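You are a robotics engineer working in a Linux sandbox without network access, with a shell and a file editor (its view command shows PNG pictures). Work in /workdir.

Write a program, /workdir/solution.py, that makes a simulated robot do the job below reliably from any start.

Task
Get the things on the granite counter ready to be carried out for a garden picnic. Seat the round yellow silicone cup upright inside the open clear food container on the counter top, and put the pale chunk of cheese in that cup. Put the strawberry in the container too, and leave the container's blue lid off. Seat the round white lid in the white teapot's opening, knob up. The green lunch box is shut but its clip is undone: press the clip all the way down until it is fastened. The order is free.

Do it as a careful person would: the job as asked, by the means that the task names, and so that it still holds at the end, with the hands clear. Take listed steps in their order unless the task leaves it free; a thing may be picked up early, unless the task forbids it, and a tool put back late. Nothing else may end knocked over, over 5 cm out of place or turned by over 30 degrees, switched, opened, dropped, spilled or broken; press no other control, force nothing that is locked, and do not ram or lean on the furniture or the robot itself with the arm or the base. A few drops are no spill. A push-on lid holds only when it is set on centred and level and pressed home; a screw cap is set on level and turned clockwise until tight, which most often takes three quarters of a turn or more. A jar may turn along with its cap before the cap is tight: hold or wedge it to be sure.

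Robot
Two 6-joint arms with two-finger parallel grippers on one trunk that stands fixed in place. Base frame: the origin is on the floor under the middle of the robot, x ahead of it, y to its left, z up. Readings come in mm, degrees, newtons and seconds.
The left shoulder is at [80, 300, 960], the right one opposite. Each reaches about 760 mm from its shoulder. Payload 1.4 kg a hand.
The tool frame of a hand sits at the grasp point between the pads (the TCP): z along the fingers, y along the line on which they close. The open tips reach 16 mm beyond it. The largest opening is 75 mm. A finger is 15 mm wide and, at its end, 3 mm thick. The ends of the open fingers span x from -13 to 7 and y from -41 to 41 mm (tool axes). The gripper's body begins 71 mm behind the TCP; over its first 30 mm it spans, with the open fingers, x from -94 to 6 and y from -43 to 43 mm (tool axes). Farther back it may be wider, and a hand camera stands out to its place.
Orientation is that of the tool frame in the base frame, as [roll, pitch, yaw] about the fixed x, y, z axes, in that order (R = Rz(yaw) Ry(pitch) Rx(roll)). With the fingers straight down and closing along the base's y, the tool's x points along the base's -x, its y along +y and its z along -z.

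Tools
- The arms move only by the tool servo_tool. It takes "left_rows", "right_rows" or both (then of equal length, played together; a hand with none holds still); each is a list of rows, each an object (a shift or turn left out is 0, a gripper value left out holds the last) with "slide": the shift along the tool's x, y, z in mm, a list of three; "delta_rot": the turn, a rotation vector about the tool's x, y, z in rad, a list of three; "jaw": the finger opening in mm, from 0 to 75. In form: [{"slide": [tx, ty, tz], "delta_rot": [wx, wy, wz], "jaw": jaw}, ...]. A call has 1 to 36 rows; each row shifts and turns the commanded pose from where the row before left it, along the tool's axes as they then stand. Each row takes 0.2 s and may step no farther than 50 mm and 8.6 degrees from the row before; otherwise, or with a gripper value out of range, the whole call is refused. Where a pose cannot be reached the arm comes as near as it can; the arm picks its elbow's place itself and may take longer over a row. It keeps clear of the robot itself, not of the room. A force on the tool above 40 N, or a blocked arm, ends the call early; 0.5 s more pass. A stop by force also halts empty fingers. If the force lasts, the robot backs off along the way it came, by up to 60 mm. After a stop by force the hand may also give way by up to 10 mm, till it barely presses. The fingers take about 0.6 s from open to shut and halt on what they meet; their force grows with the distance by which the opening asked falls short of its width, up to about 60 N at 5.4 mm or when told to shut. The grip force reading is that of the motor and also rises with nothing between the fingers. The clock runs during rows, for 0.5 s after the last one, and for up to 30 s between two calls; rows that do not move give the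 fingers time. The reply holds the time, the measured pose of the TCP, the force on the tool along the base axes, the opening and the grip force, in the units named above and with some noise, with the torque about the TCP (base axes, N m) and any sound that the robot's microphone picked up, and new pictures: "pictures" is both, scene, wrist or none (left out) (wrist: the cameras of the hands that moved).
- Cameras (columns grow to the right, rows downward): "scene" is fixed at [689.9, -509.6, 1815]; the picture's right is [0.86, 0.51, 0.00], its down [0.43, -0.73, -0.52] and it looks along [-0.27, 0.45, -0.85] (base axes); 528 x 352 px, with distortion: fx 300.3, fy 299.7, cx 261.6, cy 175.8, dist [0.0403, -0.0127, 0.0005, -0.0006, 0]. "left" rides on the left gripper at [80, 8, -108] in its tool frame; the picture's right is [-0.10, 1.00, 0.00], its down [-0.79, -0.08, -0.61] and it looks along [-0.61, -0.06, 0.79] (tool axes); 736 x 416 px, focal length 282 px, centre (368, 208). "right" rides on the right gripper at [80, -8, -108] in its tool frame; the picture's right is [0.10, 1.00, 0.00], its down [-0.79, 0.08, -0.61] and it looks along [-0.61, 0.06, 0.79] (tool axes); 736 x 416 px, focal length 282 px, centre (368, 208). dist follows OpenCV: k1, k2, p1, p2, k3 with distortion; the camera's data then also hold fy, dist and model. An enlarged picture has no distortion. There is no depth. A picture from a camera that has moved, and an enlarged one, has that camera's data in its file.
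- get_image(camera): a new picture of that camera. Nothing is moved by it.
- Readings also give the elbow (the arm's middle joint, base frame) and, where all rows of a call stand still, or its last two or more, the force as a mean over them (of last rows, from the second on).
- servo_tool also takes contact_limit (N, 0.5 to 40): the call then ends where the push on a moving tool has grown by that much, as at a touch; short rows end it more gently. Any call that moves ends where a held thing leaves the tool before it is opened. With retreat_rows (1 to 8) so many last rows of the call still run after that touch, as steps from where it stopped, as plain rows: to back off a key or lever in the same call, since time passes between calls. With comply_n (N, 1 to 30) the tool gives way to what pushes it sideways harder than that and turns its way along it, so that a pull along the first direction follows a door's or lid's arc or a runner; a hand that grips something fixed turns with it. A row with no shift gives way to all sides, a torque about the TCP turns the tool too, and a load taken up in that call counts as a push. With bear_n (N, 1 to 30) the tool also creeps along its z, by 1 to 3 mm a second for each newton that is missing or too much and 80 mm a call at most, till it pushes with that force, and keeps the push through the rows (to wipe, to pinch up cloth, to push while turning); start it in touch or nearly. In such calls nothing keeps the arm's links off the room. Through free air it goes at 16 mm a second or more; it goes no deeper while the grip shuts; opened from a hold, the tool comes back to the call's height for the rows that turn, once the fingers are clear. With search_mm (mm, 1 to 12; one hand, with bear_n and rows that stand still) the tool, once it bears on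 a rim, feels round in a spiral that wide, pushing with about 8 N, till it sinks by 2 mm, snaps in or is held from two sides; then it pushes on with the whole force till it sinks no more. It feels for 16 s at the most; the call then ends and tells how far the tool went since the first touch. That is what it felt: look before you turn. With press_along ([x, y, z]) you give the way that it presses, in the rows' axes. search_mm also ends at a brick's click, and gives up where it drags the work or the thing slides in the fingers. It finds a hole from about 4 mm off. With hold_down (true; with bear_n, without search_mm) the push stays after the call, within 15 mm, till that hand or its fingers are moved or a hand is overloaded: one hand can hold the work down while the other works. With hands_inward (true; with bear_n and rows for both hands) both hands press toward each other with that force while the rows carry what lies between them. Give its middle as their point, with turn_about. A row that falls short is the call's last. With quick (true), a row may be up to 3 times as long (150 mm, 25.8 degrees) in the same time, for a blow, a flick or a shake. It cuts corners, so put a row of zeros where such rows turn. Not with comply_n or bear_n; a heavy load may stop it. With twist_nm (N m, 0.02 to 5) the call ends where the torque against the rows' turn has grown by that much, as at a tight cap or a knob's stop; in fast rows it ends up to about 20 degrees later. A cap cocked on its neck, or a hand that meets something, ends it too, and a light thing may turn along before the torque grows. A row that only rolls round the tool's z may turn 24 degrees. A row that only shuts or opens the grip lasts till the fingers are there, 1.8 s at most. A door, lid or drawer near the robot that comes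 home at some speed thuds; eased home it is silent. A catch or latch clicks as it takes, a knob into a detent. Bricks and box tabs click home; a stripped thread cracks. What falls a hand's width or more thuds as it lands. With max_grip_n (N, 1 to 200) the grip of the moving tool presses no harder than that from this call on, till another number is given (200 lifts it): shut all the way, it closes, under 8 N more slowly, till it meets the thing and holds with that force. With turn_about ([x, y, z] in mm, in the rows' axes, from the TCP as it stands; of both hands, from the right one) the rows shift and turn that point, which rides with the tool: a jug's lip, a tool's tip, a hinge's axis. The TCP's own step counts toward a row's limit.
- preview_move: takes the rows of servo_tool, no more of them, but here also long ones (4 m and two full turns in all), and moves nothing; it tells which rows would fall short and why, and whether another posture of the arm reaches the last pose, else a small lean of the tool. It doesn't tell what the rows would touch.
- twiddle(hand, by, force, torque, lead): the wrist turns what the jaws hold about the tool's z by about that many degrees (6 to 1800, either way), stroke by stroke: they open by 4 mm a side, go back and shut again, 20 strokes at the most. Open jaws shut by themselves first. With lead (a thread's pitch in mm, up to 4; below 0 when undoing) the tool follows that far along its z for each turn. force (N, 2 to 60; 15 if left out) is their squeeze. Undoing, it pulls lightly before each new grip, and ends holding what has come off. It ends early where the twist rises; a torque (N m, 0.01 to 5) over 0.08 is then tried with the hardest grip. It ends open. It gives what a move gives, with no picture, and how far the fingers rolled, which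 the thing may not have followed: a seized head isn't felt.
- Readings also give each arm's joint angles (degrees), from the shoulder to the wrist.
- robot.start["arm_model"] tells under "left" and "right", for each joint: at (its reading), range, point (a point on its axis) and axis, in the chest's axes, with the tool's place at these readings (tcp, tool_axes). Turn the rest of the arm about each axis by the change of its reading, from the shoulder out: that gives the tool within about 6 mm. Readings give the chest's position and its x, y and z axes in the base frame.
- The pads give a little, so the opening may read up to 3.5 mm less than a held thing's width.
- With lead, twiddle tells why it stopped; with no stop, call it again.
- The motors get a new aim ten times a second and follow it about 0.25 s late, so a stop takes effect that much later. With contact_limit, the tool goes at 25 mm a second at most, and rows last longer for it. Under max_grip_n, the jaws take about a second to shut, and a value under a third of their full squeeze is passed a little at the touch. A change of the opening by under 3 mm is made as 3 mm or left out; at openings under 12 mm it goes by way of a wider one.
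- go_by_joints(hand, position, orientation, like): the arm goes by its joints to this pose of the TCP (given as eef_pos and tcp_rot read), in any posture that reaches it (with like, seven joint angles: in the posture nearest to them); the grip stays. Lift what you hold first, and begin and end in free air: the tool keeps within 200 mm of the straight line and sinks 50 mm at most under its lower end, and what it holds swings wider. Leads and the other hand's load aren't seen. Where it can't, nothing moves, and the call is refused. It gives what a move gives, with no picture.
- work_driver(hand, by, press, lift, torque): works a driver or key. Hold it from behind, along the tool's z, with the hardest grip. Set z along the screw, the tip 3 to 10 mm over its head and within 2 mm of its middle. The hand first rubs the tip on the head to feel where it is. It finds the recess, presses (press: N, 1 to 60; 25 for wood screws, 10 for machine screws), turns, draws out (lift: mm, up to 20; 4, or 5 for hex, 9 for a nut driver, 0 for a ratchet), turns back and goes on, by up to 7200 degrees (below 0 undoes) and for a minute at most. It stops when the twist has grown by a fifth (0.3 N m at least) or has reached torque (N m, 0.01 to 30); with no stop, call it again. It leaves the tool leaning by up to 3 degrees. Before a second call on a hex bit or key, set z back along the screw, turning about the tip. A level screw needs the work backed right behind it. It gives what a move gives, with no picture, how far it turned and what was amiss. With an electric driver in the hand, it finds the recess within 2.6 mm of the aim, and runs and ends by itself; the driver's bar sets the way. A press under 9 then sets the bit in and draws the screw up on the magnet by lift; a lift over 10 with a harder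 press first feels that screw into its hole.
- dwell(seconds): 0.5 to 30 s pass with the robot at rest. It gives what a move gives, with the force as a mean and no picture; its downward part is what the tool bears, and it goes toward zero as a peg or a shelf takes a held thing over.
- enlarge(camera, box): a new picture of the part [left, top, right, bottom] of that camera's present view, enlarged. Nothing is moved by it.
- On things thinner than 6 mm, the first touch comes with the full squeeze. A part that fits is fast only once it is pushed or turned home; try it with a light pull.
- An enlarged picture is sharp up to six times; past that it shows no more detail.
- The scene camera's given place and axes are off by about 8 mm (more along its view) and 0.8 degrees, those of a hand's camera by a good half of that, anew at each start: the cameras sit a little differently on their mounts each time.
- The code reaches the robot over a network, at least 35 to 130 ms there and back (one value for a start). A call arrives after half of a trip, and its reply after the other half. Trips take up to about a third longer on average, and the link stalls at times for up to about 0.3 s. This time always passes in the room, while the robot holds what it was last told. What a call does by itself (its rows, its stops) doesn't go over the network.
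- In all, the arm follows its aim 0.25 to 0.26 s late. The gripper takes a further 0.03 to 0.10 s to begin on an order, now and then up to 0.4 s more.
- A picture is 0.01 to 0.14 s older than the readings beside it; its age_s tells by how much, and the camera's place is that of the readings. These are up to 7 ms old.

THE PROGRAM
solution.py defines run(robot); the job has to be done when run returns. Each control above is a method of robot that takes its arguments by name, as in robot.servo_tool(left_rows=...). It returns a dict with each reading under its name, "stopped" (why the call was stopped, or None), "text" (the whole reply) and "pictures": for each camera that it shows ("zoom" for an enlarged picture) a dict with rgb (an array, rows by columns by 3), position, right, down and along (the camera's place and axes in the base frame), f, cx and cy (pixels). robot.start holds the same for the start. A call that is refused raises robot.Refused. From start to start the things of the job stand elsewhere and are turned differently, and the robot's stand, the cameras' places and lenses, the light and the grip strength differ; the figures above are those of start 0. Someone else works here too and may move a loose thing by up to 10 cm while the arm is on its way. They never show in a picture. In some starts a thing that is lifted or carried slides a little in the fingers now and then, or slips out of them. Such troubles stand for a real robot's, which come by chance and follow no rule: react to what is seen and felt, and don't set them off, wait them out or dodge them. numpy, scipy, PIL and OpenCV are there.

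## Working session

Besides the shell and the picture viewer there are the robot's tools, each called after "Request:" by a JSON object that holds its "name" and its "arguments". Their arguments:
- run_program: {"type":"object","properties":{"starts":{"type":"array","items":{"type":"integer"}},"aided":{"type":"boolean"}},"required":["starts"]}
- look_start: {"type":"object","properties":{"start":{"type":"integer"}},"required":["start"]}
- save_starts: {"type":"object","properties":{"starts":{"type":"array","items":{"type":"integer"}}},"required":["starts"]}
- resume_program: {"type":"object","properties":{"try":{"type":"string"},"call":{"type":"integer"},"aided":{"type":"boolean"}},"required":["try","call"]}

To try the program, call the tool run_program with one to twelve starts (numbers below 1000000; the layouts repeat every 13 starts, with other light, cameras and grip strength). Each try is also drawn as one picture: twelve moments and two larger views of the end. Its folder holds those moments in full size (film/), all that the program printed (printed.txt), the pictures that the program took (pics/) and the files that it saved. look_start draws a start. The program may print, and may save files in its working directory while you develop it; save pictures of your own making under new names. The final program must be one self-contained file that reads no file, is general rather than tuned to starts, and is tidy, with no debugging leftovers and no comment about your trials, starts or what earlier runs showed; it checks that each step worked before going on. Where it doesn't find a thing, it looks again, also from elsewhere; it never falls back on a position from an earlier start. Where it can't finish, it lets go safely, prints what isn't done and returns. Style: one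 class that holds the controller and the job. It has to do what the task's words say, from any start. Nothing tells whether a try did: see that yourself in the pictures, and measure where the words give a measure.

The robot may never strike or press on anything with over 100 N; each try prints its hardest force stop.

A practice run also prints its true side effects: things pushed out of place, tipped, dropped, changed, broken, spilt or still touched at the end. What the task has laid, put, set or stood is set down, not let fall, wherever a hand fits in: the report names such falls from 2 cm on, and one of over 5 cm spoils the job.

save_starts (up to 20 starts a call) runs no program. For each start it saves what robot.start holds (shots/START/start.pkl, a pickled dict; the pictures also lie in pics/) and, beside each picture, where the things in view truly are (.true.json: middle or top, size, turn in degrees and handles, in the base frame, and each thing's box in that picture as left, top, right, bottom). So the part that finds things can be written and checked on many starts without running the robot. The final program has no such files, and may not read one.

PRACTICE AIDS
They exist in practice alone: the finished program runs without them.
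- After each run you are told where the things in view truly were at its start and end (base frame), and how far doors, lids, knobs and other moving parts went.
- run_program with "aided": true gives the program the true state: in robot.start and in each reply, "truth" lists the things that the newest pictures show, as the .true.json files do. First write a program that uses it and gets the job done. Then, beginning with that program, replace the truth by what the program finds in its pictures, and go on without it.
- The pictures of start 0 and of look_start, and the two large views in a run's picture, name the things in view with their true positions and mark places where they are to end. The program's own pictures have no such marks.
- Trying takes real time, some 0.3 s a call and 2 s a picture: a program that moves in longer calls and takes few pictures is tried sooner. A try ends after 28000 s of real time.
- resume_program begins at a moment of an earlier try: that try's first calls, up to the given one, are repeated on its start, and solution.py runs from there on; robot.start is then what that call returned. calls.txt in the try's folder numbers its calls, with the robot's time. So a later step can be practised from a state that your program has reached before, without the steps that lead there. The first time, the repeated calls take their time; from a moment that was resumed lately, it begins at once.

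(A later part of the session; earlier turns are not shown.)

```bash
cd /workdir && sed -n 330,800p dev/core.py
```

```text
                for p0, R0, p, R in zip(places, axes, places[1:], axes[1:])]
        if jaw is not None:
            rows[0]['jaw'] = float(jaw)
        return rows

    def follow(self, hand, places, axes, jaw=None, **options):
        """Take the tool from where it is read through these poses."""
        p, R = self.reading(hand)
        return self.play(hand, self.rows([p, *places], [R, *axes], jaw), **options)

    def line(self, hand, p, R=None, step=20, **options):
        """Move straight to a true pose."""
        p0, R0 = self.pose(hand)
        w = np.zeros(3) if R is None else unspin(R0.T @ R)
        count = int(max(norm(p - p0) / step, norm(w) / 5)) + 1
        t = np.arange(1, count + 1)[:, None] / count
        return self.follow(hand, *self.order_for(hand, p0 + (p - p0) * t, R0 @ spin(w * t)), **options)

    def reach(self, hand, p, R, within=1.5, step=20):
        """Move straight to a true pose: stop short, as the soft joints may overrun, then mend what is left."""
        way = p - self.pose(hand)[0]
        if norm(way) > 14:
            self.line(hand, p - way * 8 / norm(way), R, step)
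        for _ in range(4):
            if norm(self.pose(hand)[0] - p) > within:
                self.line(hand, p, R, step)
        if norm(self.pose(hand)[0] - p) > within + 6:
            raise Trouble('the hand did not get to its place')

    @staticmethod
    def between(hand, q0, q1):
        """Postures from q0 to q1 in steps that one row can make."""
        p, R = links(hand, np.linspace(q0, q1, 21))[4:]
        count = 20 * max(norm(np.diff(p, axis=0)).max() / 32, norm(unspin(flip(R[:-1]) @ R[1:])).max() / 7)
        return np.linspace(q0, q1, int(count) + 2)[1:]

    def swing(self, hand, q, **options):
        """Move by the joints to a posture."""
        return self.follow(hand, *links(hand, self.between(hand, self.posture(hand), q))[4:], **options)

    def jaws(self, hand, opening, **options):
        return self.play(hand, [{'jaw': float(opening)}, {}], **options)

    @staticmethod
    def mirrored(hand, q):
        s = SIDE[hand]
        return np.array(q, float) * [s, 1, 1, 1, s, s]

    # -------------------------------------------------------------- planning

    def slack(self, hand, p, R):
        """The postures for true poses, and how far (mm or degrees) they are from the arm's limits."""
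        q, spare = joints(hand, *self.order_for(hand, p, R))
        limits = np.stack([spare - 6, 88 - abs(q[..., 3]), 85 - abs(q[..., 4]), 116 - abs(q[..., 5]), 160 - q[..., 2], q[..., 1] + 40])
        return q, limits.min(0)

    def hand_balls(self, hand):
        """Points in the tool frame that outline the shut fingers, and balls (x, y, z, r) that fill the rest of the hand."""
        z = np.r_[16:-40:-4, -40:-63:-7]
        thick, back = np.interp(z, FINGER_Z, FINGER_THICK), np.interp(z, BACK_Z, BACK_X)
        fingers = np.vstack([np.c_[x, side * (y + .01), z] for side in (1, -1)
                             for x, y in ((6.5 + 0 * z, 0 * z), (6.5 + 0 * z, thick), (back, 0 * z), (back, thick / 2 + 1.5))])
        origin, C = self.mount[hand]
        camera = (origin + [80, 8 * SIDE[hand], -108]) / 2 - 15 * C[:, 2]
        body = [(x, y, z, 14) for x in (-6, -30, -55, -80) for y in (-31, 0, 31) for z in (-72, -92)]
        body += [(-44, 0, z, 36) for z in (-125, -150, -175)]
        body += [(*camera + C @ [x, y, z], 3) for x in (-12, 12) for y in (-12, 12) for z in (-12, 0, 12)]
        body += [(*(camera * t + np.array([0, 0, -115]) * (1 - t)), 8) for t in (0, .2, .4, .6)]
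        return fingers, np.array(body)

    def room(self, points, skip=()):
        """The distance of points from the counter, the cabinet over it and the things."""
        ahead, over = self.edge - points[..., 0], points[..., 2] - TOP
        room = np.hypot(np.maximum(ahead, 0), np.maximum(over, 0)) + np.minimum(np.maximum(ahead, over), 0)
        room = np.minimum(room + 30 * ('counter' in skip), np.maximum(ahead + 280, 430 - over))
        for name, at in self.at.items():
            if name not in skip:
                offset = points - at[:3]
                near = np.einsum('...i,...i', offset, offset) < (THINGS[name].extent + 60) ** 2
                room[near] = np.minimum(room[near], distance_to(THINGS[name], offset[near] @ axes_of(at)))
        return room

    def clearance(self, hand, p, R, gap, gripped=()):
        """How far the fingers, and how far the rest of the arm, keep off everything at true poses."""
        fingers, body = self.hand_balls(hand)
        _, elbow, wrist = links(hand, joints(hand, p, R)[0])[:3]
        arm = wrist[..., None, :] + (elbow - wrist)[..., None, :] * np.linspace(0, .8, 6)[:, None]
        spread = np.sign(fingers[:, 1:2]) * (R[..., 1] * np.reshape(gap, (-1, 1)) / 2).reshape(p.shape)[..., None, :]
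        near = self.room(fingers @ flip(R) + p[..., None, :] + spread, gripped).min(-1)
        far = (self.room(body[:, :3] @ flip(R) + p[..., None, :]) - body[:, 3]).min(-1)
        return near, np.minimum(far, self.room(arm).min(-1) - 42)

    def risk(self, hand, p, R, gap, out, gripped):
        """How tight it is for the hand to be at these poses and to leave them along `out`."""
        q, slack = self.slack(hand, p, R)
        risk = np.where(slack > 0, 6 * np.exp(-slack.clip(0) / 6) + (q[:, 4] / 60) ** 2 + (q[:, 5] / 120) ** 2, np.inf)
        risk += (tilt_of(R) / 70 - .3) ** 2
        for height in (0, 25):
            within = np.flatnonzero(risk < 100)
            for i in np.array_split(within, len(within) // 1000 + 1):
                if len(i):
                    fingers, body = self.clearance(hand, p[i] + height * out[i], R[i], gap[i], (gripped, 'counter'))
                    risk[i] += (8 * np.exp(-fingers / 2.5) + 8 * np.exp(-body / 6)) / (1 + height / 10)
        return risk

    def stances(self, hand, name, pinch, poses, play):
        """The tool's poses for each pinch of a thing at each of these poses, and their risks."""
        A = axes_of(poses)
        p, R, out = placed(pinch.p, poses), A[:, None] @ pinch.R, pinch.out @ flip(A)
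        gap = np.tile(pinch.width + play, len(A))
        risk = self.risk(hand, p.reshape(-1, 3), R.reshape(-1, 3, 3), gap, out.reshape(-1, 3), name)
        return SimpleNamespace(p=p, R=R, out=out, risk=risk.reshape(len(A), -1))

    def own_risk(self, name, poses):
        """How near a thing comes to the others on its way down to these poses."""
        points = placed(THINGS[name].rough, poses)
        room = np.minimum(*(self.room(points + height * UP, (name, 'counter')).min(1) for height in (8, 18)))
        return 6 * np.exp(-room / 2.5)

    def raised(self, hand, p, R, height, back=0.0, lean=45):
        """A pose so much higher and back along the fingers, tilted (by `lean` at most) or drawn in as the reach needs it."""
        p = p + height * UP - back * R[:, 2]
        outward = np.r_[(p - SHOULDER[hand])[:2], 0]
        outward /= norm(outward)
        extra, inward = (g.ravel() for g in np.meshgrid(np.arange(0, lean + 1, 1.5), np.arange(0, 181, 10)))
        places, axes = p - inward[:, None] * outward, spin(extra[:, None] * np.cross(outward, UP)) @ R
        slack = self.slack(hand, places, axes)[1]
        best = np.argmin(extra + inward + 100 * np.maximum(5 - slack, 0))
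        return places[best], axes[best]

    def hover(self, hand, p, R, height):
        """A pose over the given one from which the camera sees both the work and the granite."""
        axis = np.cross(UP, R[:, 2])
        return self.raised(hand, p, spin(max(tilt_of(R) - 48, 0) * axis / (norm(axis) + 1e-9)) @ R, height, 10, 6)

    def sighted(self, hand):
        """Whether the hand points down enough for its camera to see the counter."""
        return tilt_of(self.pose(hand)[1]) < 62

    def way_to(self, hand, q, gap):
        """The postures along the first of some ways to q that keeps well clear of everything."""
        q0 = self.posture(hand)
        ends = [bent_pose(hand, end, self.errors[hand]) for end in (q0, q)]
        ways = [[q]]
        for height in (30, 60, 110, 170):
            first, last = (self.slack(hand, *self.raised(hand, *end, height, height / 4))[0] for end in ends)
            ways += [[first, q], [last, q], [first, last, q]]
        ways.append([first, np.r_[first[0], -5, 70, 80, 0, first[5] / 2], np.r_[last[0], -5, 70, 80, 0, last[5] / 2], last, q])
        tried = []
        for way in ways:
            path = np.vstack([self.between(hand, a, b) for a, b in zip([q0] + way, way)])
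            p, R = bent_pose(hand, np.vstack([q0, path]), self.errors[hand])
            room = np.minimum(*self.clearance(hand, p, R, gap))
            if self.held and self.held.hand == hand:
                load = THINGS[self.held.name].rough @ self.held.axes.T + self.held.place
                room = np.minimum(room, self.room(load @ flip(R) + p[:, None]).min(1))
            wanted = np.minimum(25, np.minimum(room[0] + norm(p - p[0]) / 5, room[-1] + norm(p - p[-1]) / 5) - 3)
            tried.append(((wanted - room).max(), path))
            if tried[-1][0] <= 0:
                break
        return min(tried, key=lambda way: way[0])[1]

    def travel(self, hand, q, jaw=None):
        """Go to a posture round all that is in the way."""
        for _ in range(2):
            if self.follow(hand, *links(hand, self.way_to(hand, q, max(self.gap(hand), jaw or 0)))[4:], jaw=jaw):
                return
        raise Trouble('the arm did not get to its place')

    def park(self, hand):
        if abs(self.posture(hand) - self.mirrored(hand, PARK)).max() > 12:
            self.travel(hand, self.mirrored(hand, PARK))

    def go(self, hand, p, R, jaw=None):
        """Travel to a true pose, with the other arm out of the way."""
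        self.park(OTHER[hand])
        self.travel(hand, self.slack(hand, p, R)[0], jaw)

    def vantage(self, target, distance, steep, used=()):
        """A hand, a free pose from which its camera sees a spot, and its heading there, unlike those used."""
        heading, dip, away, roll = (g.ravel() for g in np.meshgrid(
            np.arange(-105, 106, 15), steep + np.arange(-20, 11, 5), distance * np.array([.8, 1, 1.25]), np.arange(-105, 106, 15)))
        gaze = aimed(heading, 90 - dip, roll)
        R = gaze @ turn(1, 20)
        cost = ((dip - steep) / 10) ** 2 + (5 * np.log(away / distance)) ** 2 + 10 * (dip < 5)
        for other in used:
            cost += 8 * np.exp(-((heading - other) / 40) ** 2)
        choices = []
        for hand in SIDE:
            p = target - away[:, None] * gaze[:, :, 2] - R @ self.mount[hand][0]
            q, slack = self.slack(hand, p, R)
            own = cost + (norm(q - self.posture(hand)) / 130) ** 2 + 4 * np.exp(-slack.clip(-50) / 5) + 1e3 * (p[:, 0] < 250)
            best = np.argsort(own)[:200]
            room = np.minimum(*self.clearance(hand, p[best], R[best], self.gap(hand)))
            own[best] += np.maximum(25 - room, 0)
            i = best[own[best].argmin()]
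            choices.append((own[i], hand, p[i], R[i], heading[i]))
        return min(choices, key=lambda choice: choice[0])[1:]

    # ------------------------------------------------- knowing where the hands are

    def snap(self, hand):
        return self.robot.get_image(camera=hand)['pictures'][hand]

    def calibrate(self, hand, shots):
        """Find the camera's seat on the hand from the fingers' edges in (picture, opening) shots."""
        picture = shots[0][0]
        C = spin(unspin(self.reading(hand)[1].T @ np.c_[picture['right'], picture['down'], picture['along']]))
        origin, centre = np.array([80, 8 * SIDE[hand], -108.0]), np.array([picture['cx'], picture['cy']]) - .5

        def pixels(points, shift, twist=(0, 0, 0)):
            d = ((points - origin) @ C - shift) @ spin(twist)
            return d[..., :2] / d[..., 2:] * picture['f'] + centre

        z, x = np.linspace(14, -45, 30), np.linspace(-4, -40, 20)
        outlines = []
        for shot, gap in shots:
            outer = np.c_[np.full(30, 6.3), gap / 2 + np.interp(z, FINGER_Z, FINGER_THICK), z]
            inner = np.c_[x, gap / 2 - .7 - .052 * x, np.interp(x, BACK_X, BACK_Z)]
            tip = np.array([[6.5, gap / 2 + .8, 16], [6.5, gap / 2 + 1.2, 16]])
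            points, normals = [], []
            for side in (1, -1):
                for curve, outward in ((outer, side), (inner, -side), (tip, 0)):
                    points.append(curve * [1, side, 1])
                    n = np.gradient(pixels(points[-1], 0), axis=0)[:, ::-1] * [1, -1]
                    normals.append(n / norm(n)[:, None] * np.sign(n[:, :1]) * outward if outward else [[0, -1]] * 2)
            outlines.append((np.vstack(points), np.vstack(normals), blur(np.sqrt(shot['rgb'].max(2) * 1.0), .7)))
        across = np.arange(-12, 12.1, .6)
        shifts = np.stack(np.meshgrid(across, across, np.arange(-24, 25, 1.5)), -1).reshape(-1, 41, 1, 3)
        scores = np.zeros(shifts.shape[:2])
        for points, n, grey in outlines:
            u = pixels(points[::2], shifts).reshape(len(shifts), -1, 2)
            step = 2 * np.tile(n[::2], (41, 1))
            scores += np.clip(sample(grey, u + step) - sample(grey, u - step), -1, 2).reshape(len(shifts), 41, -1).mean(2)
        seat = np.r_[shifts.reshape(-1, 3)[scores.argmax()], 0, 0, 0]
        for reach in (4, 2, 2):
            t, seen = np.arange(-reach, reach + .01, .1), []
            for points, n, grey in outlines:
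                u = pixels(points, seat[:3], seat[3:])[:, None] + n[:, None] * t[:, None]
                rise = sample(grey ** 2, u + .7 * n[:, None]) - sample(grey ** 2, u - .7 * n[:, None])
                i = rise.argmax(1)
                ok = (rise.max(1) > 8) & (i > 0) & (i < len(t) - 1)
                seen.append((points[ok], u[ok, i[ok]], n[ok]))
            points, u, n = map(np.vstack, zip(*seen))
            seat = optimize.least_squares(
                lambda s: np.r_[((pixels(points, s[:3], s[3:]) - u) * n).sum(1), s[:3] / 8, s[3:] / .6],
                seat, loss='soft_l1', f_scale=.4).x
        self.mount[hand] = origin + C @ seat[:3], C @ spin(seat[3:])

    def view_of(self, hand, picture):
        """A hand camera's picture with the camera's likely pose and the hand masked out."""
        p, R = self.pose(hand)
        origin, C = self.mount[hand]
        K = np.array([[picture['f'], 0, picture['cx'] - .5], [0, picture['f'], picture['cy'] - .5], [0, 0, 1]])
        view = SimpleNamespace(hand=hand, q=self.posture(hand), rgb=picture['rgb'], K=K, p=p + R @ origin, C=R @ C,
                               cues=None, sure=False)
        g = self.gap(hand) / 2
        finger = np.array([[7, g - 1, 17], [7, g + 3, 17], [-5, g - 1, 16], [7, g + 24, -46], [7, g + 24, -62],
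                           [-40, g + 24, -62], [-70, g, -55], [-22, g - 1, 2], [7, g, -62]])
        body = np.array([[7, -50, -53], [7, 50, -53], [-60, 50, -110], [-60, -50, -110]])
        free = np.full(view.rgb.shape[:2], 255, np.uint8)
        for part in (finger, finger * [1, -1, 1], body):
            cv2.fillConvexPoly(free, cv2.convexHull(project(view, part @ R.T + p).astype(np.int32)), 0)
        view.free = cv2.erode(free, np.ones((5, 5), np.uint8))
        view.grey = np.log(view.rgb.mean(2, dtype=np.float32) + 10)
        return view

    @staticmethod
    def flatten(view, image, grid, size, height=0.0):
        """A picture drawn as a map of a level plane, and the mm that one of its pixels covers there."""
        H = plane_to_picture(view, height) @ grid
        flat = cv2.warpPerspective(image, H, size, flags=cv2.WARP_INVERSE_MAP | cv2.INTER_LINEAR,
                                   borderMode=cv2.BORDER_REPLICATE)
        free = cv2.warpPerspective(view.free, H, size, flags=cv2.WARP_INVERSE_MAP) > 0
        dx = (grid[0, 0] * np.arange(size[0]) + grid[0, 2] - view.p[0]).astype(np.float32)
        dy = (grid[1, 1] * np.arange(size[1]) + grid[1, 2] - view.p[1]).astype(np.float32)[:, None]
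        drop = max(view.p[2] - TOP - height, 1e-3)
        depth = dx * view.C[0, 2] + dy * view.C[1, 2] - drop * view.C[2, 2]
        grain = depth * np.sqrt(dx * dx + dy * dy + drop ** 2) / drop / view.K[0, 0]
        return flat, np.where(free & (depth > 20), grain, 1e6)

    def speckle(self, view):
        """The granite's pattern as this view shows it from above, and its weight."""
        flat, grain = self.flatten(view, view.grey, FINE, FINE_SIZE)
        flat = blur(flat, .7) - blur(flat, 4)
        usable = grain < 5
        return (flat / (np.sqrt(blur(flat * flat, 5)) + .02) * usable).astype(np.float32), \
            (usable / (1 + grain ** 2)).astype(np.float32)

    @staticmethod
    def match(first, second, search, most=150):
        """Places on two maps of the granite that show the same spot."""
        half, s = 12, int(search / FINE[0, 0])
        shared = ((first[1] > 0) & (second[1] > 0)).astype(np.uint8)
        shared = cv2.erode(shared, np.ones((2 * half + 1,) * 2, np.uint8), borderValue=0)
        step = int(np.clip(np.sqrt(shared.sum() / most), 7, 20))
        padded, found = np.pad(second[0], s), []
        for j, i in np.argwhere(shared[::step, ::step]) * step:
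            c = cv2.matchTemplate(padded[j - half:j + half + 2 * s + 1, i - half:i + half + 2 * s + 1],
                                  first[0][j - half:j + half + 1, i - half:i + half + 1], cv2.TM_CCOEFF_NORMED)
            _, best, _, (x, y) = cv2.minMaxLoc(c)
            if best > .5 and 0 < x < 2 * s and 0 < y < 2 * s:
                peak_x, peak_y = 2 * best - c[y, x - 1] - c[y, x + 1], 2 * best - c[y - 1, x] - c[y + 1, x]
                if min(peak_x, peak_y) > .04:
                    found.append([i, j, i + x - s + (c[y, x + 1] - c[y, x - 1]) / 2 / peak_x,
                                  j + y - s + (c[y + 1, x] - c[y - 1, x]) / 2 / peak_y])
        if len(found) < 10:
            return None
        a, b = mapped(FINE, np.array(found)[:, :2]), mapped(FINE, np.array(found)[:, 2:])
        H, agree = cv2.findHomography(a, b, cv2.RANSAC, 2.5, maxIters=5000)
        return None if H is None or agree.sum() < 10 else (a[agree[:, 0] > 0], b[agree[:, 0] > 0])

    def knit(self, views):
        """Move the views' poses till all of them show one and the same counter top."""
        expected = [(view.p, view.C) for view in views]
        pull = np.array([1 / 8] * 3 + [1 / 3] * 3) ** 2
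        for search in (60, 25, 5):
            maps, ties = [self.speckle(view) for view in views], []
            for i in range(len(views)):
                for j in range(i):
                    pair = self.match(maps[i], maps[j], search)
                    if pair:
                        ties.append((i, j, mapped(plane_to_picture(views[i]), pair[0]),
                                     mapped(plane_to_picture(views[j]), pair[1])))
            for slack in (5, 5, 5, 1, 1, 1):
                Hs = [[plane_to_picture(view, 0, nudge) for nudge in np.vstack([np.zeros(6), np.eye(6) * .01])]
                      for view in views]
                A = np.diag(np.tile(pull, len(views)))
                b = -np.concatenate([pull * np.r_[view.p - p, unspin(view.C @ C.T)] for view, (p, C) in zip(views, expected)])
                for i, j, u, w in ties:
                    steps = [Hs[j][0] @ np.linalg.inv(H) for H in Hs[i]] + [H @ np.linalg.inv(Hs[i][0]) for H in Hs[j][1:]]
                    miss = np.array([np.c_[mapped(H, u) - w, mapped(np.linalg.inv(H), w) - u] for H in steps])
                    miss /= 1.5 * np.sqrt(1 + (norm(miss[0])[:, None] / slack) ** 2)
                    J = (miss[1:] - miss[0]).reshape(12, -1) / .01
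                    own = np.r_[6 * i:6 * i + 6, 6 * j:6 * j + 6]
                    A[np.ix_(own, own)] += J @ J.T
                    b[own] -= J @ miss[0].ravel()
                for view, nudge in zip(views, np.linalg.solve(A, b).reshape(-1, 6)):
                    view.p, view.C = view.p + nudge[:3], spin(nudge[3:]) @ view.C
        for k, view in enumerate(views):
            view.granite = np.vstack([np.zeros((0, 2))] + [tie[2 + tie[:2].index(k)] for tie in ties if k in tie[:2]])
            view.sure = len(view.granite) >= 40
            view.doubt = np.diag([.3] * 3 + [.08] * 3) ** 2

    def arm_misfit(self, hand, errors, fixes, scale=1.0):
        """How far the camera poses that were seen lie from those of the arm's model."""
        p, R = bent_pose(hand, np.array([fix.q for fix in fixes]), errors)
        origin, C = self.mount[hand]
        pivot = np.array([500, 0, TOP])
        seen = (np.array([fix.p for fix in fixes]) - pivot) * scale + pivot
        miss = np.c_[p + R @ origin - seen, unspin(R @ C @ flip(np.array([fix.C for fix in fixes])))]
        return np.r_[np.concatenate([fix.weight @ m for fix, m in zip(fixes, miss)]), errors / ARM_SPREAD]

    @staticmethod
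    def weighed(view, roughness):
        doubt = view.doubt + np.diag([roughness] * 3 + [roughness / 4] * 3) ** 2
        return SimpleNamespace(q=view.q, p=view.p, C=view.C, doubt=view.doubt,
                               weight=np.linalg.inv(np.linalg.cholesky(doubt)))

    def map_counter(self, views):
        """From the survey's views: the granite's map, the arms' errors and the counter's front edge."""
        self.knit(views)
        views = [view for view in views if view.sure]
        for hand in SIDE:
            self.fixes[hand] = [self.weighed(view, .7) for view in views if view.hand == hand]
            if len(self.fixes[hand]) < 2:
                raise Trouble('the counter top was not recognised')
        n = len(ARM_SPREAD)
        x = optimize.least_squares(
            lambda x: np.r_[self.arm_misfit('left', x[:n], self.fixes['left'], 1 + x[-1] / 100),
                            self.arm_misfit('right', x[n:-1], self.fixes['right'], 1 + x[-1] / 100), x[-1] / .5],
            np.zeros(2 * n + 1)).x
        self.errors = {'left': x[:n], 'right': x[n:-1]}
        for item in views + self.fixes['left'] + self.fixes['right']:
            item.p = item.p + (item.p - [500, 0, TOP]) * x[-1] / 100
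        maps = [self.speckle(view) for view in views]
        agree, count = 0, 1e-6
        for i, (pattern, weight) in enumerate(maps):
            self.add_to_map(pattern, weight)
            for other, other_weight in maps[:i]:
                agree = agree + (pattern * other * weight * other_weight).sum(0)
                count = count + (weight * other_weight).sum(0)
        agree = agree / (count + 1)
        self.edge = FINE[0, 2] + FINE[0, 0] * np.argmin(np.cumsum(agree[:240] - np.percentile(agree[:300], 80) / 2))
        for view in views:
            self.add_cues(view)
        return views

    def add_to_map(self, pattern, weight):
        weight = np.minimum(weight, .5) ** 2
        self.texture = (self.texture * self.cover + pattern * weight) / (self.cover + weight + 1e-9)
        self.cover = self.cover + weight

    def register(self, view):
        """Fix a view's pose against the granite's map."""
        p0, C0 = view.p, view.C
        cover = self.cover * (FINE[0, 0] * np.arange(FINE_SIZE[0]) + FINE[0, 2] > self.edge)
        for search in (20, 5):
            pair = self.match(self.speckle(view), (self.texture, cover), search, 400)
            if pair is None:
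                view.p, view.C = p0, C0
                return
            view.granite = mapped(plane_to_picture(view), pair[0])
            view.p, view.C = p0, C0
            fit = optimize.least_squares(
                lambda x: np.r_[(mapped(np.linalg.inv(plane_to_picture(view, 0, x)), view.granite) - pair[1]).ravel() / .6,
                                x[:3] / 5, x[3:] / 1.5], np.zeros(6), loss='soft_l1')
            view.p, view.C = p0 + fit.x[:3], spin(fit.x[3:]) @ C0
        view.doubt = 2 * np.linalg.inv(fit.jac.T @ fit.jac)
        view.sure = True

    def look(self, hand):
        """Take a picture, and learn from it where the hand truly is."""
        view = self.view_of(hand, self.snap(hand))
        if view.p[2] > TOP + 25:
            self.register(view)
        if view.sure:
            fixes = self.fixes[hand][-24:] + [self.weighed(view, .1)]
            self.errors[hand] = optimize.least_squares(lambda x: self.arm_misfit(hand, x, fixes), self.errors[hand]).x
            self.fixes[hand].append(self.weighed(view, .7))
        self.add_cues(view)
        return view

    # -------------------------------------------------------- finding the things

    def add_cues(self, view):
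        """Colour cues against the granite's own colour, and where each thing's colour shows."""
        if view.sure:
            self.white[view.hand] = np.median(sample(np.log(blur(view.rgb, 4) + 8), view.granite[None, :3000])[0], 0)
        level = np.log(blur(view.rgb, .7) + 8) - self.white[view.hand]
        r, g, b = np.moveaxis(np.exp(level), 2, 0)
        warm, gold, light = level[..., 0] - level[..., 1], level[..., 1] - level[..., 2], level.mean(2)
        pale, cool = gold - 1.15 * warm, -warm - gold
        if view.sure:
            cool = cool - self.light_on_granite(view, cool)
        view.cues = {'cool': cool / .15, 'pale': ramp(pale, -.3, .25) * 2.75 - 1.25 * ramp(pale, .4, .7),
                     'yellow': (r + g - 2 * b) / .9, 'red': (r - g) / .6,
                     'green': (2.15 * g - b - 1.15 * r) / .55, 'dark': -light / .6}
        coloured = cv2.morphologyEx(((abs(pale) > .13) | (cool > .45)).astype(np.uint8), cv2.MORPH_OPEN, np.ones((2, 2)))
        view.plain = view.free * (1 - cv2.dilate(coloured, np.ones((3, 3))))
        grey = ramp(cool, .03, .13) * (1 - coloured)
        view.shows = {
            'box': ramp(-warm, .03, .12) * ramp(gold, .15, .35),
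            'cup': ramp(gold, .55, .85) * ramp(-abs(warm - .2), -.4, -.25),
            'berry': ramp(warm, .4, .7) * ramp(warm - gold, .1, .4),
            'cheese': ramp(pale, .08, .16) * ramp(-pale, -.5, -.38) * ramp(warm, -.14, -.08),
            'teapot': grey * ramp(light, -.4, 0), 'lid': grey * ramp(light, 0, .2), 'container': grey}

    @staticmethod
    def light_on_granite(view, tint):
        """The smooth part of a tint that comes from the light, judged at the spots known to be granite."""
        H = plane_to_picture(view)
        spots, values = mapped(np.linalg.inv(H), view.granite), sample(blur(tint, 3), view.granite[None])[0]
        low, high = np.percentile(spots, (2, 98), axis=0)

        def terms(places):
            x, y = np.moveaxis((np.clip(places, low, high) - (low + high) / 2) / 200, -1, 0)
            return np.stack([np.ones_like(x), x, y, x * x, x * y, y * y], -1)

        A, weight = terms(spots), np.ones(len(spots))
        for _ in range(8):
            field = np.linalg.solve((A.T * weight) @ A + .3 * np.eye(6), (A.T * weight) @ values)
            miss = values - A @ field
            weight = 1 / (1 + (miss / np.where(miss > 0, .02, .05)) ** 2)
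        return cv2.warpPerspective((terms(CELLS) @ field).astype(np.float32), H @ COARSE, tint.shape[::-1],
                                   borderMode=cv2.BORDER_REPLICATE)

    def evidence(self, views, name, heights):
        """A map of how much of a thing's colour the views show at these heights."""
        total, count = 0, .5
        for view in views:
```

```bash
cd /workdir && sed -n 800,1130p dev/core.py
```

```text
        for view in views:
            for height in heights:
                flat, grain = self.flatten(view, blur(view.shows[name], 1.2), COARSE, COARSE_SIZE, height)
                total, count = total + flat * (grain < 14) / len(heights), count + (grain < 14) / len(heights)
        return (total / count).astype(np.float32)

    def likely_places(self, views, name, near=None, within=130):
        """The places, best first, where a blob of the thing's colour and size stands."""
        thing = THINGS[name]
        x, y = CELLS[..., 0], CELLS[..., 1]
        r = np.hypot(*np.mgrid[-38:39, -38:39]) * COARSE[0, 0]
        disc, ring = r <= thing.radius, abs(r - 1.5 * thing.radius - 12) < 10
        score = cv2.filter2D(self.evidence(views, name, thing.heights), -1, disc / disc.sum() - .7 * ring / ring.sum())
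        allowed = x > self.edge + thing.radius / 2
        if near is not None:
            allowed &= np.hypot(x - near[0], y - near[1]) < within
        for other, at in self.at.items():
            if other != name and near is None:
                allowed &= np.hypot(x - at[0], y - at[1]) > .7 * (THINGS[other].radius + thing.radius)
        peaks = allowed & (score > .08) & (score == ndimage.maximum_filter(score, 9))
        return np.c_[x[peaks], y[peaks]][np.argsort(-score[peaks])[:3]]

    @staticmethod
    def contour(view, points, most):
        """Spots along a hull's outline, each as a blend of two of its points, with their outward normals."""
        u = project(view, points)
        i = cv2.convexHull(u.astype(np.float32), returnPoints=False)[:, 0]
        j = np.roll(i, -1)
        side = u[j] - u[i]
        length = norm(side) + 1e-9
        start = np.r_[0, np.cumsum(length)]
        s = np.linspace(0, start[-1], int(np.clip(start[-1] / 3, 16, most)), endpoint=False)
        k = np.searchsorted(start, s, 'right') - 1
        part = ((s - start[k]) / length[k])[:, None]
        return lambda p: p[i[k]] * (1 - part) + p[j[k]] * part, side[k, ::-1] * [1, -1] / length[k, None]

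    def scan(self, views, name, place):
        """The pose near a rough place at which a thing's outline meets the strongest edges."""
        thing = THINGS[name]
        step = 2 + thing.radius / 15
        shifts = np.c_[np.mgrid[-6:7, -6:7].reshape(2, -1).T * step, np.zeros(169)]
        scores = np.zeros((len(thing.yaws), len(shifts)))
        for view in views:
            depth = (np.r_[place, TOP] - view.p) @ view.C[:, 2]
            if depth < thing.radius:
                continue
            across = max(1.5, step * view.K[0, 0] / depth)
            cue = blur(view.cues[thing.cue], across / 2)
            for score, yaw in zip(scores, thing.yaws):
                points = placed(thing.hull, standing(*place, yaw))
                spots, normal = self.contour(view, points, 48)
                u = project(view, spots(points) + shifts[:, None])
                inner, outer = u - across * normal, u + across * normal
                clear = np.minimum(*(sample(view.plain if thing.cue == 'cool' else view.free, w) for w in (inner, outer))) > 250
                score += (np.clip(sample(cue, inner) - sample(cue, outer), -.3, .7) * clear).mean(1)
        k, i = np.unravel_index(scores.argmax(), scores.shape)
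        return standing(*place + shifts[i, :2], thing.yaws[k])

    def outline(self, view, points, cue, search):
        """Seek the edges of a hull's outline in a view, up to so many mm from where they should be."""
        depth = (points - view.p) @ view.C[:, 2]
        if depth.min() < 15:
            return None
        spots, normal = self.contour(view, points, 120)
        on = project(view, spots(points))
        reach = np.clip(np.ceil(search * view.K[0, 0] / depth.mean()), 2, 60)
        t = np.arange(-reach - 2, reach + 2.01, .5)
        probes = on[:, None] + normal[:, None] * t[:, None]
        windows = np.lib.stride_tricks.sliding_window_view
        clear = windows(sample(view.plain if cue == 'cool' else view.free, probes) > 250, 9, 1).all(2)
        drop = windows(sample(view.cues[cue], probes), 9, 1) @ (np.array([.3, .6, 1, .8, 0, -.8, -1, -.6, -.3]) / 2.7) * clear
        t = t[4:-4]
        best = np.clip((drop * (1 - .3 * (t / reach) ** 2)).argmax(1), 1, len(t) - 2)
        a, b, c = (drop[np.arange(len(on)), best + d] for d in (-1, 0, 1))
        offset = t[best] + .25 * np.clip((c - a) / np.maximum(2 * b - a - c, 1e-6), -1, 1)
        weight = np.minimum(b / .6, 1) * (b >= np.maximum(a, c)) * (b > .2)
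        return SimpleNamespace(view=view, spots=spots, normal=normal, edge=on + normal * offset[:, None],
                               weight=weight, open=clear[:, len(t) // 2],
                               near=abs(offset) < 1 + 1.2 * view.K[0, 0] / depth.mean())

    def fit(self, views, shape, count, cue, searches):
        """Fit the hull shape(x), whose `count` values scatter by 1 about 0, to its outlines.

        Gives x, the share of the outline that is borne out, and how much of it shows.
        """
        x = np.zeros(count)
        for search in searches + (3,):
            lines = [line for line in (self.outline(view, shape(x), cue, search) for view in views)
                     if line and line.open.sum() > 3]
            if not lines:
                return x, 0.0, 0.0

            def misfit(y):
                points = shape(y)
                return np.concatenate([
                    ((project(n.view, n.spots(points)) - n.edge) * n.normal).sum(1) * n.weight for n in lines] + [y])

            x = optimize.least_squares(misfit, x, loss='cauchy', f_scale=max(.7, search / 4), max_nfev=12).x
        support = sum((n.weight * n.near * n.open).sum() for n in lines) / sum(n.open.sum() for n in lines)
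        return x, support, sum(n.open.mean() for n in lines)

    def refine(self, views, name, at, searches=(8, 4), rise=0, tilt=0):
        """A thing's pose near `at`, with so much freedom to rise and tilt, and how well its outline bears that out."""
        thing = THINGS[name]
        spread = np.array([30, 30, rise, tilt, tilt, 30 * thing.core.any()])
        loose = np.diag(spread)[spread > 0]
        x, support, shown = self.fit(views, lambda x: placed(thing.hull, at + x @ loose), len(loose), thing.cue, searches)
        return at + x @ loose, support * (shown > .3)

    def find(self, views, name, near=None):
        """Where a thing stands, or None, and how well its outline bears that out."""
        rise = 0 if any(view.sure for view in views) else 10
        tries = [self.refine(views, name, near, rise=rise)] if near is not None else []
        if not tries or tries[0][1] < .55:
            for place in self.likely_places(views, name, near):
                at, support = self.refine(views, name, self.scan(views, name, place), (10, 5), rise)
                if near is None or norm(at[:2] - near[:2]) > 8:
                    tries.append((at, support - .1 * (near is not None)))
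        return max(tries, key=lambda fit: fit[1], default=(None, 0.0))

    @staticmethod
    def filled(view, name, at):
        """The share of a thing's silhouette that shows its colour."""
        area = np.zeros_like(view.free)
        cv2.fillConvexPoly(area, cv2.convexHull(project(view, placed(THINGS[name].hull, at)).astype(np.int32)), 255)
        return view.shows[name][(area & view.free) > 0].sum() / (np.count_nonzero(area & view.free) + 20)

    def teapot_yaw(self, views, at):
        """The heading of the teapot's handle."""
        yaws = np.arange(0, 360, 3.0)
        points = THINGS['teapot'].extras[:, :3] @ flip(turn(2, yaws)) + at[:3]
        total, count = 0, 1e-6
        for view in views:
            free = view.free.copy()
            cv2.fillConvexPoly(free, cv2.convexHull(project(view, placed(THINGS['teapot'].hull, at)).astype(np.int32)), 0)
            u = project(view, points)
            seen = sample(free, u) > 250
            total, count = total + (sample(view.shows['teapot'], u) - .4) * seen, count + seen
        return yaws[np.argmax((total / (count + 1)).sum(1))]

    def survey(self):
        """Raise the hands, learn the cameras' seats, map the counter and find everything on it."""
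        views = []
        for hand in SIDE:
            p, _ = self.reading(hand)
            self.line(hand, np.array([300, p[1], 1010]), aimed(0, 5))
            self.swing(hand, self.mirrored(hand, PARK))
        for hand in SIDE:
            self.swing(hand, self.mirrored(hand, SURVEY[0]))
            shots = []
            for opening in (75, 36):
                self.jaws(hand, opening)
                shots.append((self.snap(hand), self.gap(hand)))
            self.calibrate(hand, shots)
            views.append(self.view_of(hand, shots[-1][0]))
            for posture in SURVEY[1:]:
                self.swing(hand, self.mirrored(hand, posture), jaw=12)
                views.append(self.view_of(hand, self.snap(hand)))
            self.swing(hand, self.mirrored(hand, PARK))
        views = self.map_counter(views)
        for name in THINGS:
            at, support = self.find(views, name)
            if support > .3:
                self.note(name, at, views)

    def within(self, name, host):
        """Whether a thing's middle is over the hollow of another."""
        if name == host or name not in self.at or host not in self.at:
            return False
        thing, at = THINGS[host], self.at[host]
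        offset = abs((self.at[name][:2] - at[:2]) @ turn(2, at[5])[:2, :2]) - thing.core
        return norm(offset.clip(0)) < {'container': 18, 'cup': 12, 'teapot': 55}[host]

    def note(self, name, at, views=()):
        """Take down where a thing is now; what is in the container has gone along with it."""
        if name == 'container':
            for other in [other for other in ('berry', 'cup', 'cheese') if self.within(other, name)]:
                spun = (at[5] - self.at[name][5] + 90) % 180 - 90
                self.at[other][:3] = at[:3] + turn(2, spun) @ (self.at[other][:3] - self.at[name][:3])
                self.at[other][5] += spun
        if name == 'teapot' and views and (name not in self.at or norm(at[:2] - self.at[name][:2]) > 8):
            at[5] = self.teapot_yaw(views, at)
        self.at[name] = at
        self.doubted.discard(name)

    def views_of(self, target, distance, steep):
        """More and more views of a spot, each from another side."""
        views, used = [], []
        for _ in range(3):
            hand, p, R, heading = self.vantage(target, distance, steep, used)
            self.go(hand, p, R)
            views.append(self.look(hand))
            used.append(heading)
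            yield views

    def locate(self, name):
        """Find a thing anew: near where it was, from more and more sides, then all over the counter."""
        if name in self.at:
            near = standing(*self.at[name][[0, 1, 5]])
            for views in self.views_of(near[:3] + 25 * UP, 260, 55):
                at, support = self.find(views, name, near)
                self.debug('locate', name, at, support)
                if support > .5:
                    return self.note(name, at, views)
            del self.at[name]
        views = []
        for hand in SIDE:
            self.park(OTHER[hand])
            for posture in SURVEY:
                self.travel(hand, self.mirrored(hand, posture))
                views.append(self.look(hand))
        at, support = self.find(views, name)
        if support < .3:
            raise Trouble(f'the {name} was not found')
        self.note(name, at, views)

    # ------------------------------------------------------ taking and putting

    def turnings(self, name, at, step=10):
        """The poses that a thing at `at` may be taken to have: any yaw, if it is round."""
        yaws = [at[5]] if THINGS[name].core.any() else range(0, 360, step)
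        return np.array([np.r_[at[:5], yaw] for yaw in yaws])

    def goals(self, name, count):
        """Poses at which a thing may be let go where the job wants it, and what speaks against each."""
        how = HANDLING[name]
        u = self.chance.uniform(-1, 1, (count, 6))
        local = np.mean(how.spots, 1) + np.ptp(how.spots, axis=1) * u[:, :3] / 2
        if name == 'berry':
            local[:, 0] = np.sign(local[:, 0]) * 16 + .6 * local[:, 0]
        poses = np.c_[placed(local, self.at[how.host]), u[:, 3:] * [how.lean, how.lean, 180]]
        cost = (local[:, 2] - how.spots[2][0]) / 10 + (u[:, 3:5] ** 2).sum(1) * how.lean / 15
        if how.host == 'container':
            cost += self.own_risk(name, poses)
        if name == 'berry':
            cost += self.crowding(poses)
        return poses, cost

    def crowding(self, berries):
        """How hard the berry, at each of these poses, makes it to get the cup in beside it."""
        if 'cup' not in self.at or self.within('cup', 'container'):
            return 0
        how = HANDLING['cup']
        cups, cost = self.goals('cup', 500)
        cost += np.min([self.stances(hand, 'cup', how.pinch, cups, how.narrow).risk.min(1) for hand in SIDE], 0).clip(0, 20)
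        return (cost - cost.min() + 3 * np.exp((41 - norm(berries[:, None, :2] - cups[:, :2])) / 3)).min(1)

    def free_spots(self, name, yaws=(-180, 180), count=150):
        """Poses on the front part of the counter at which there is room for a thing."""
        low = [self.edge + THINGS[name].radius + 22, -400, TOP + 2, 0, 0, yaws[0]]
        poses = self.chance.uniform(low, [self.edge + 200, 400, TOP + 2, 0, 0, yaws[1]], (count, 6))
        return poses[self.room(placed(THINGS[name].rough, poses), (name, 'counter')).min(1) > 25]

    def plan(self, name, goals, cost, sliding=False):
        """The least risky hand and pinch to take a thing to one of these goals."""
        how, takes, plans = HANDLING[name], self.turnings(name, self.at[name]), []
        stages = [takes[0] + (goals - takes[0]) * part for part in (.25, .5, .75)] if sliding else []
        for hand in SIDE:
            take = self.stances(hand, name, how.pinch, takes, how.wide).risk
            put = self.stances(hand, name, how.pinch, goals, how.narrow).risk + np.reshape(cost, (-1, 1))
            for poses in stages:
                put += self.stances(hand, name, how.pinch, poses, 0).risk / 2 + self.own_risk(name, poses)[:, None]
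            risk = take.min(0) + put.min(0)
            k = risk.argmin()
            plans.append(SimpleNamespace(risk=risk[k], hand=hand, pinch=k, yaw=takes[take[:, k].argmin(), 5],
                                         goal=goals[put[:, k].argmin()]))
        return min(plans, key=lambda plan: plan.risk)

    def relay(self, name, goals, cost):
        """The risk of taking a thing to its goal in two legs, and the spot on the counter between them."""
        how, spots = HANDLING[name], self.free_spots(name)
        poses = np.vstack([self.turnings(name, spot, 20) for spot in spots])
        first, second = [], []
        for hand in SIDE:
            take = self.stances(hand, name, how.pinch, self.turnings(name, self.at[name]), how.wide).risk.min(0)
            put = (self.stances(hand, name, how.pinch, goals, how.narrow).risk + cost[:, None]).min(0)
            there = self.stances(hand, name, how.pinch, poses, how.wide).risk.reshape(len(spots), -1, len(put)).min(1)
            first.append((take + there).min(1))
            second.append((there + put).min(1))
        risk = np.min(first, 0) + np.min(second, 0) + norm(spots[:, :2] - self.at[name][:2]) / 400
        return risk.min(), spots[risk.argmin()]

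    def confirm(self, hand, name, at):
        """The pose of a thing that the hand is about to grip, as its camera now shows it."""
        view = self.look(hand)
        seen, support = self.find([view], name, at)
        self.debug('take', name, seen, support, at, view)
        if support > .4 and norm(seen[:2] - at[:2]) < 12:
            return seen
        if support > .4 and view.sure:
            self.note(name, seen)
        if support > .4 or self.filled(view, name, at) < .3:
            raise Trouble(f'the {name} is not where it was')
        return at

    def grip(self, name, plan):
        """Go for a thing, watching it all the way, and shut the fingers on it."""
        how, hand, k = HANDLING[name], plan.hand, plan.pinch
        at = np.r_[self.at[name][:5], plan.yaw]
        width = how.pinch.width[k]

        def grasp(height):
            return placed(how.pinch.p[k] + height * how.pinch.out[k], at)[0], axes_of(at) @ how.pinch.R[k]

        self.go(hand, *self.hover(hand, *grasp(15), 55), width + how.wide)
        for height, within in ((22, 3), (0, 1.5), (0, 2.5)):
            if self.sighted(hand):
                at = self.confirm(hand, name, at)
            self.reach(hand, *self.raised(hand, *grasp(height), 0) if height else grasp(0), within, 12)
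        p, R = self.pose(hand)
        self.squeeze(hand, how, width)
        place = (at[:3] - p) @ R
        place[1] = -how.pinch.p[k] @ how.pinch.R[k][:, 1]
        self.held = SimpleNamespace(name=name, hand=hand, place=place, axes=R.T @ axes_of(at), width=width,
                                    out=how.pinch.out[k] @ how.pinch.R[k])
        self.debug('shut', name)
        if not self.feels_held():
            self.held = None
            self.jaws(hand, width + how.wide)
            raise Trouble(f'the fingers missed the {name}')

    def squeeze(self, hand, how, width):
        """Shut the fingers. A force limit is overrun at the touch, so food is felt for in half millimetres."""
        if not how.soft:
            return self.jaws(hand, 0, max_grip_n=how.squeeze)
        for opening in np.arange(width + 1, width - 7, -.5):
            self.play(hand, [{'jaw': opening + 4}, {}, {'jaw': opening}, {}, {}], max_grip_n=200)
            print('   feel', opening, self.gap(hand), self.reply[hand + '_gripper_force'])
            if self.reply[hand + '_gripper_force'] > how.squeeze:
                break
```

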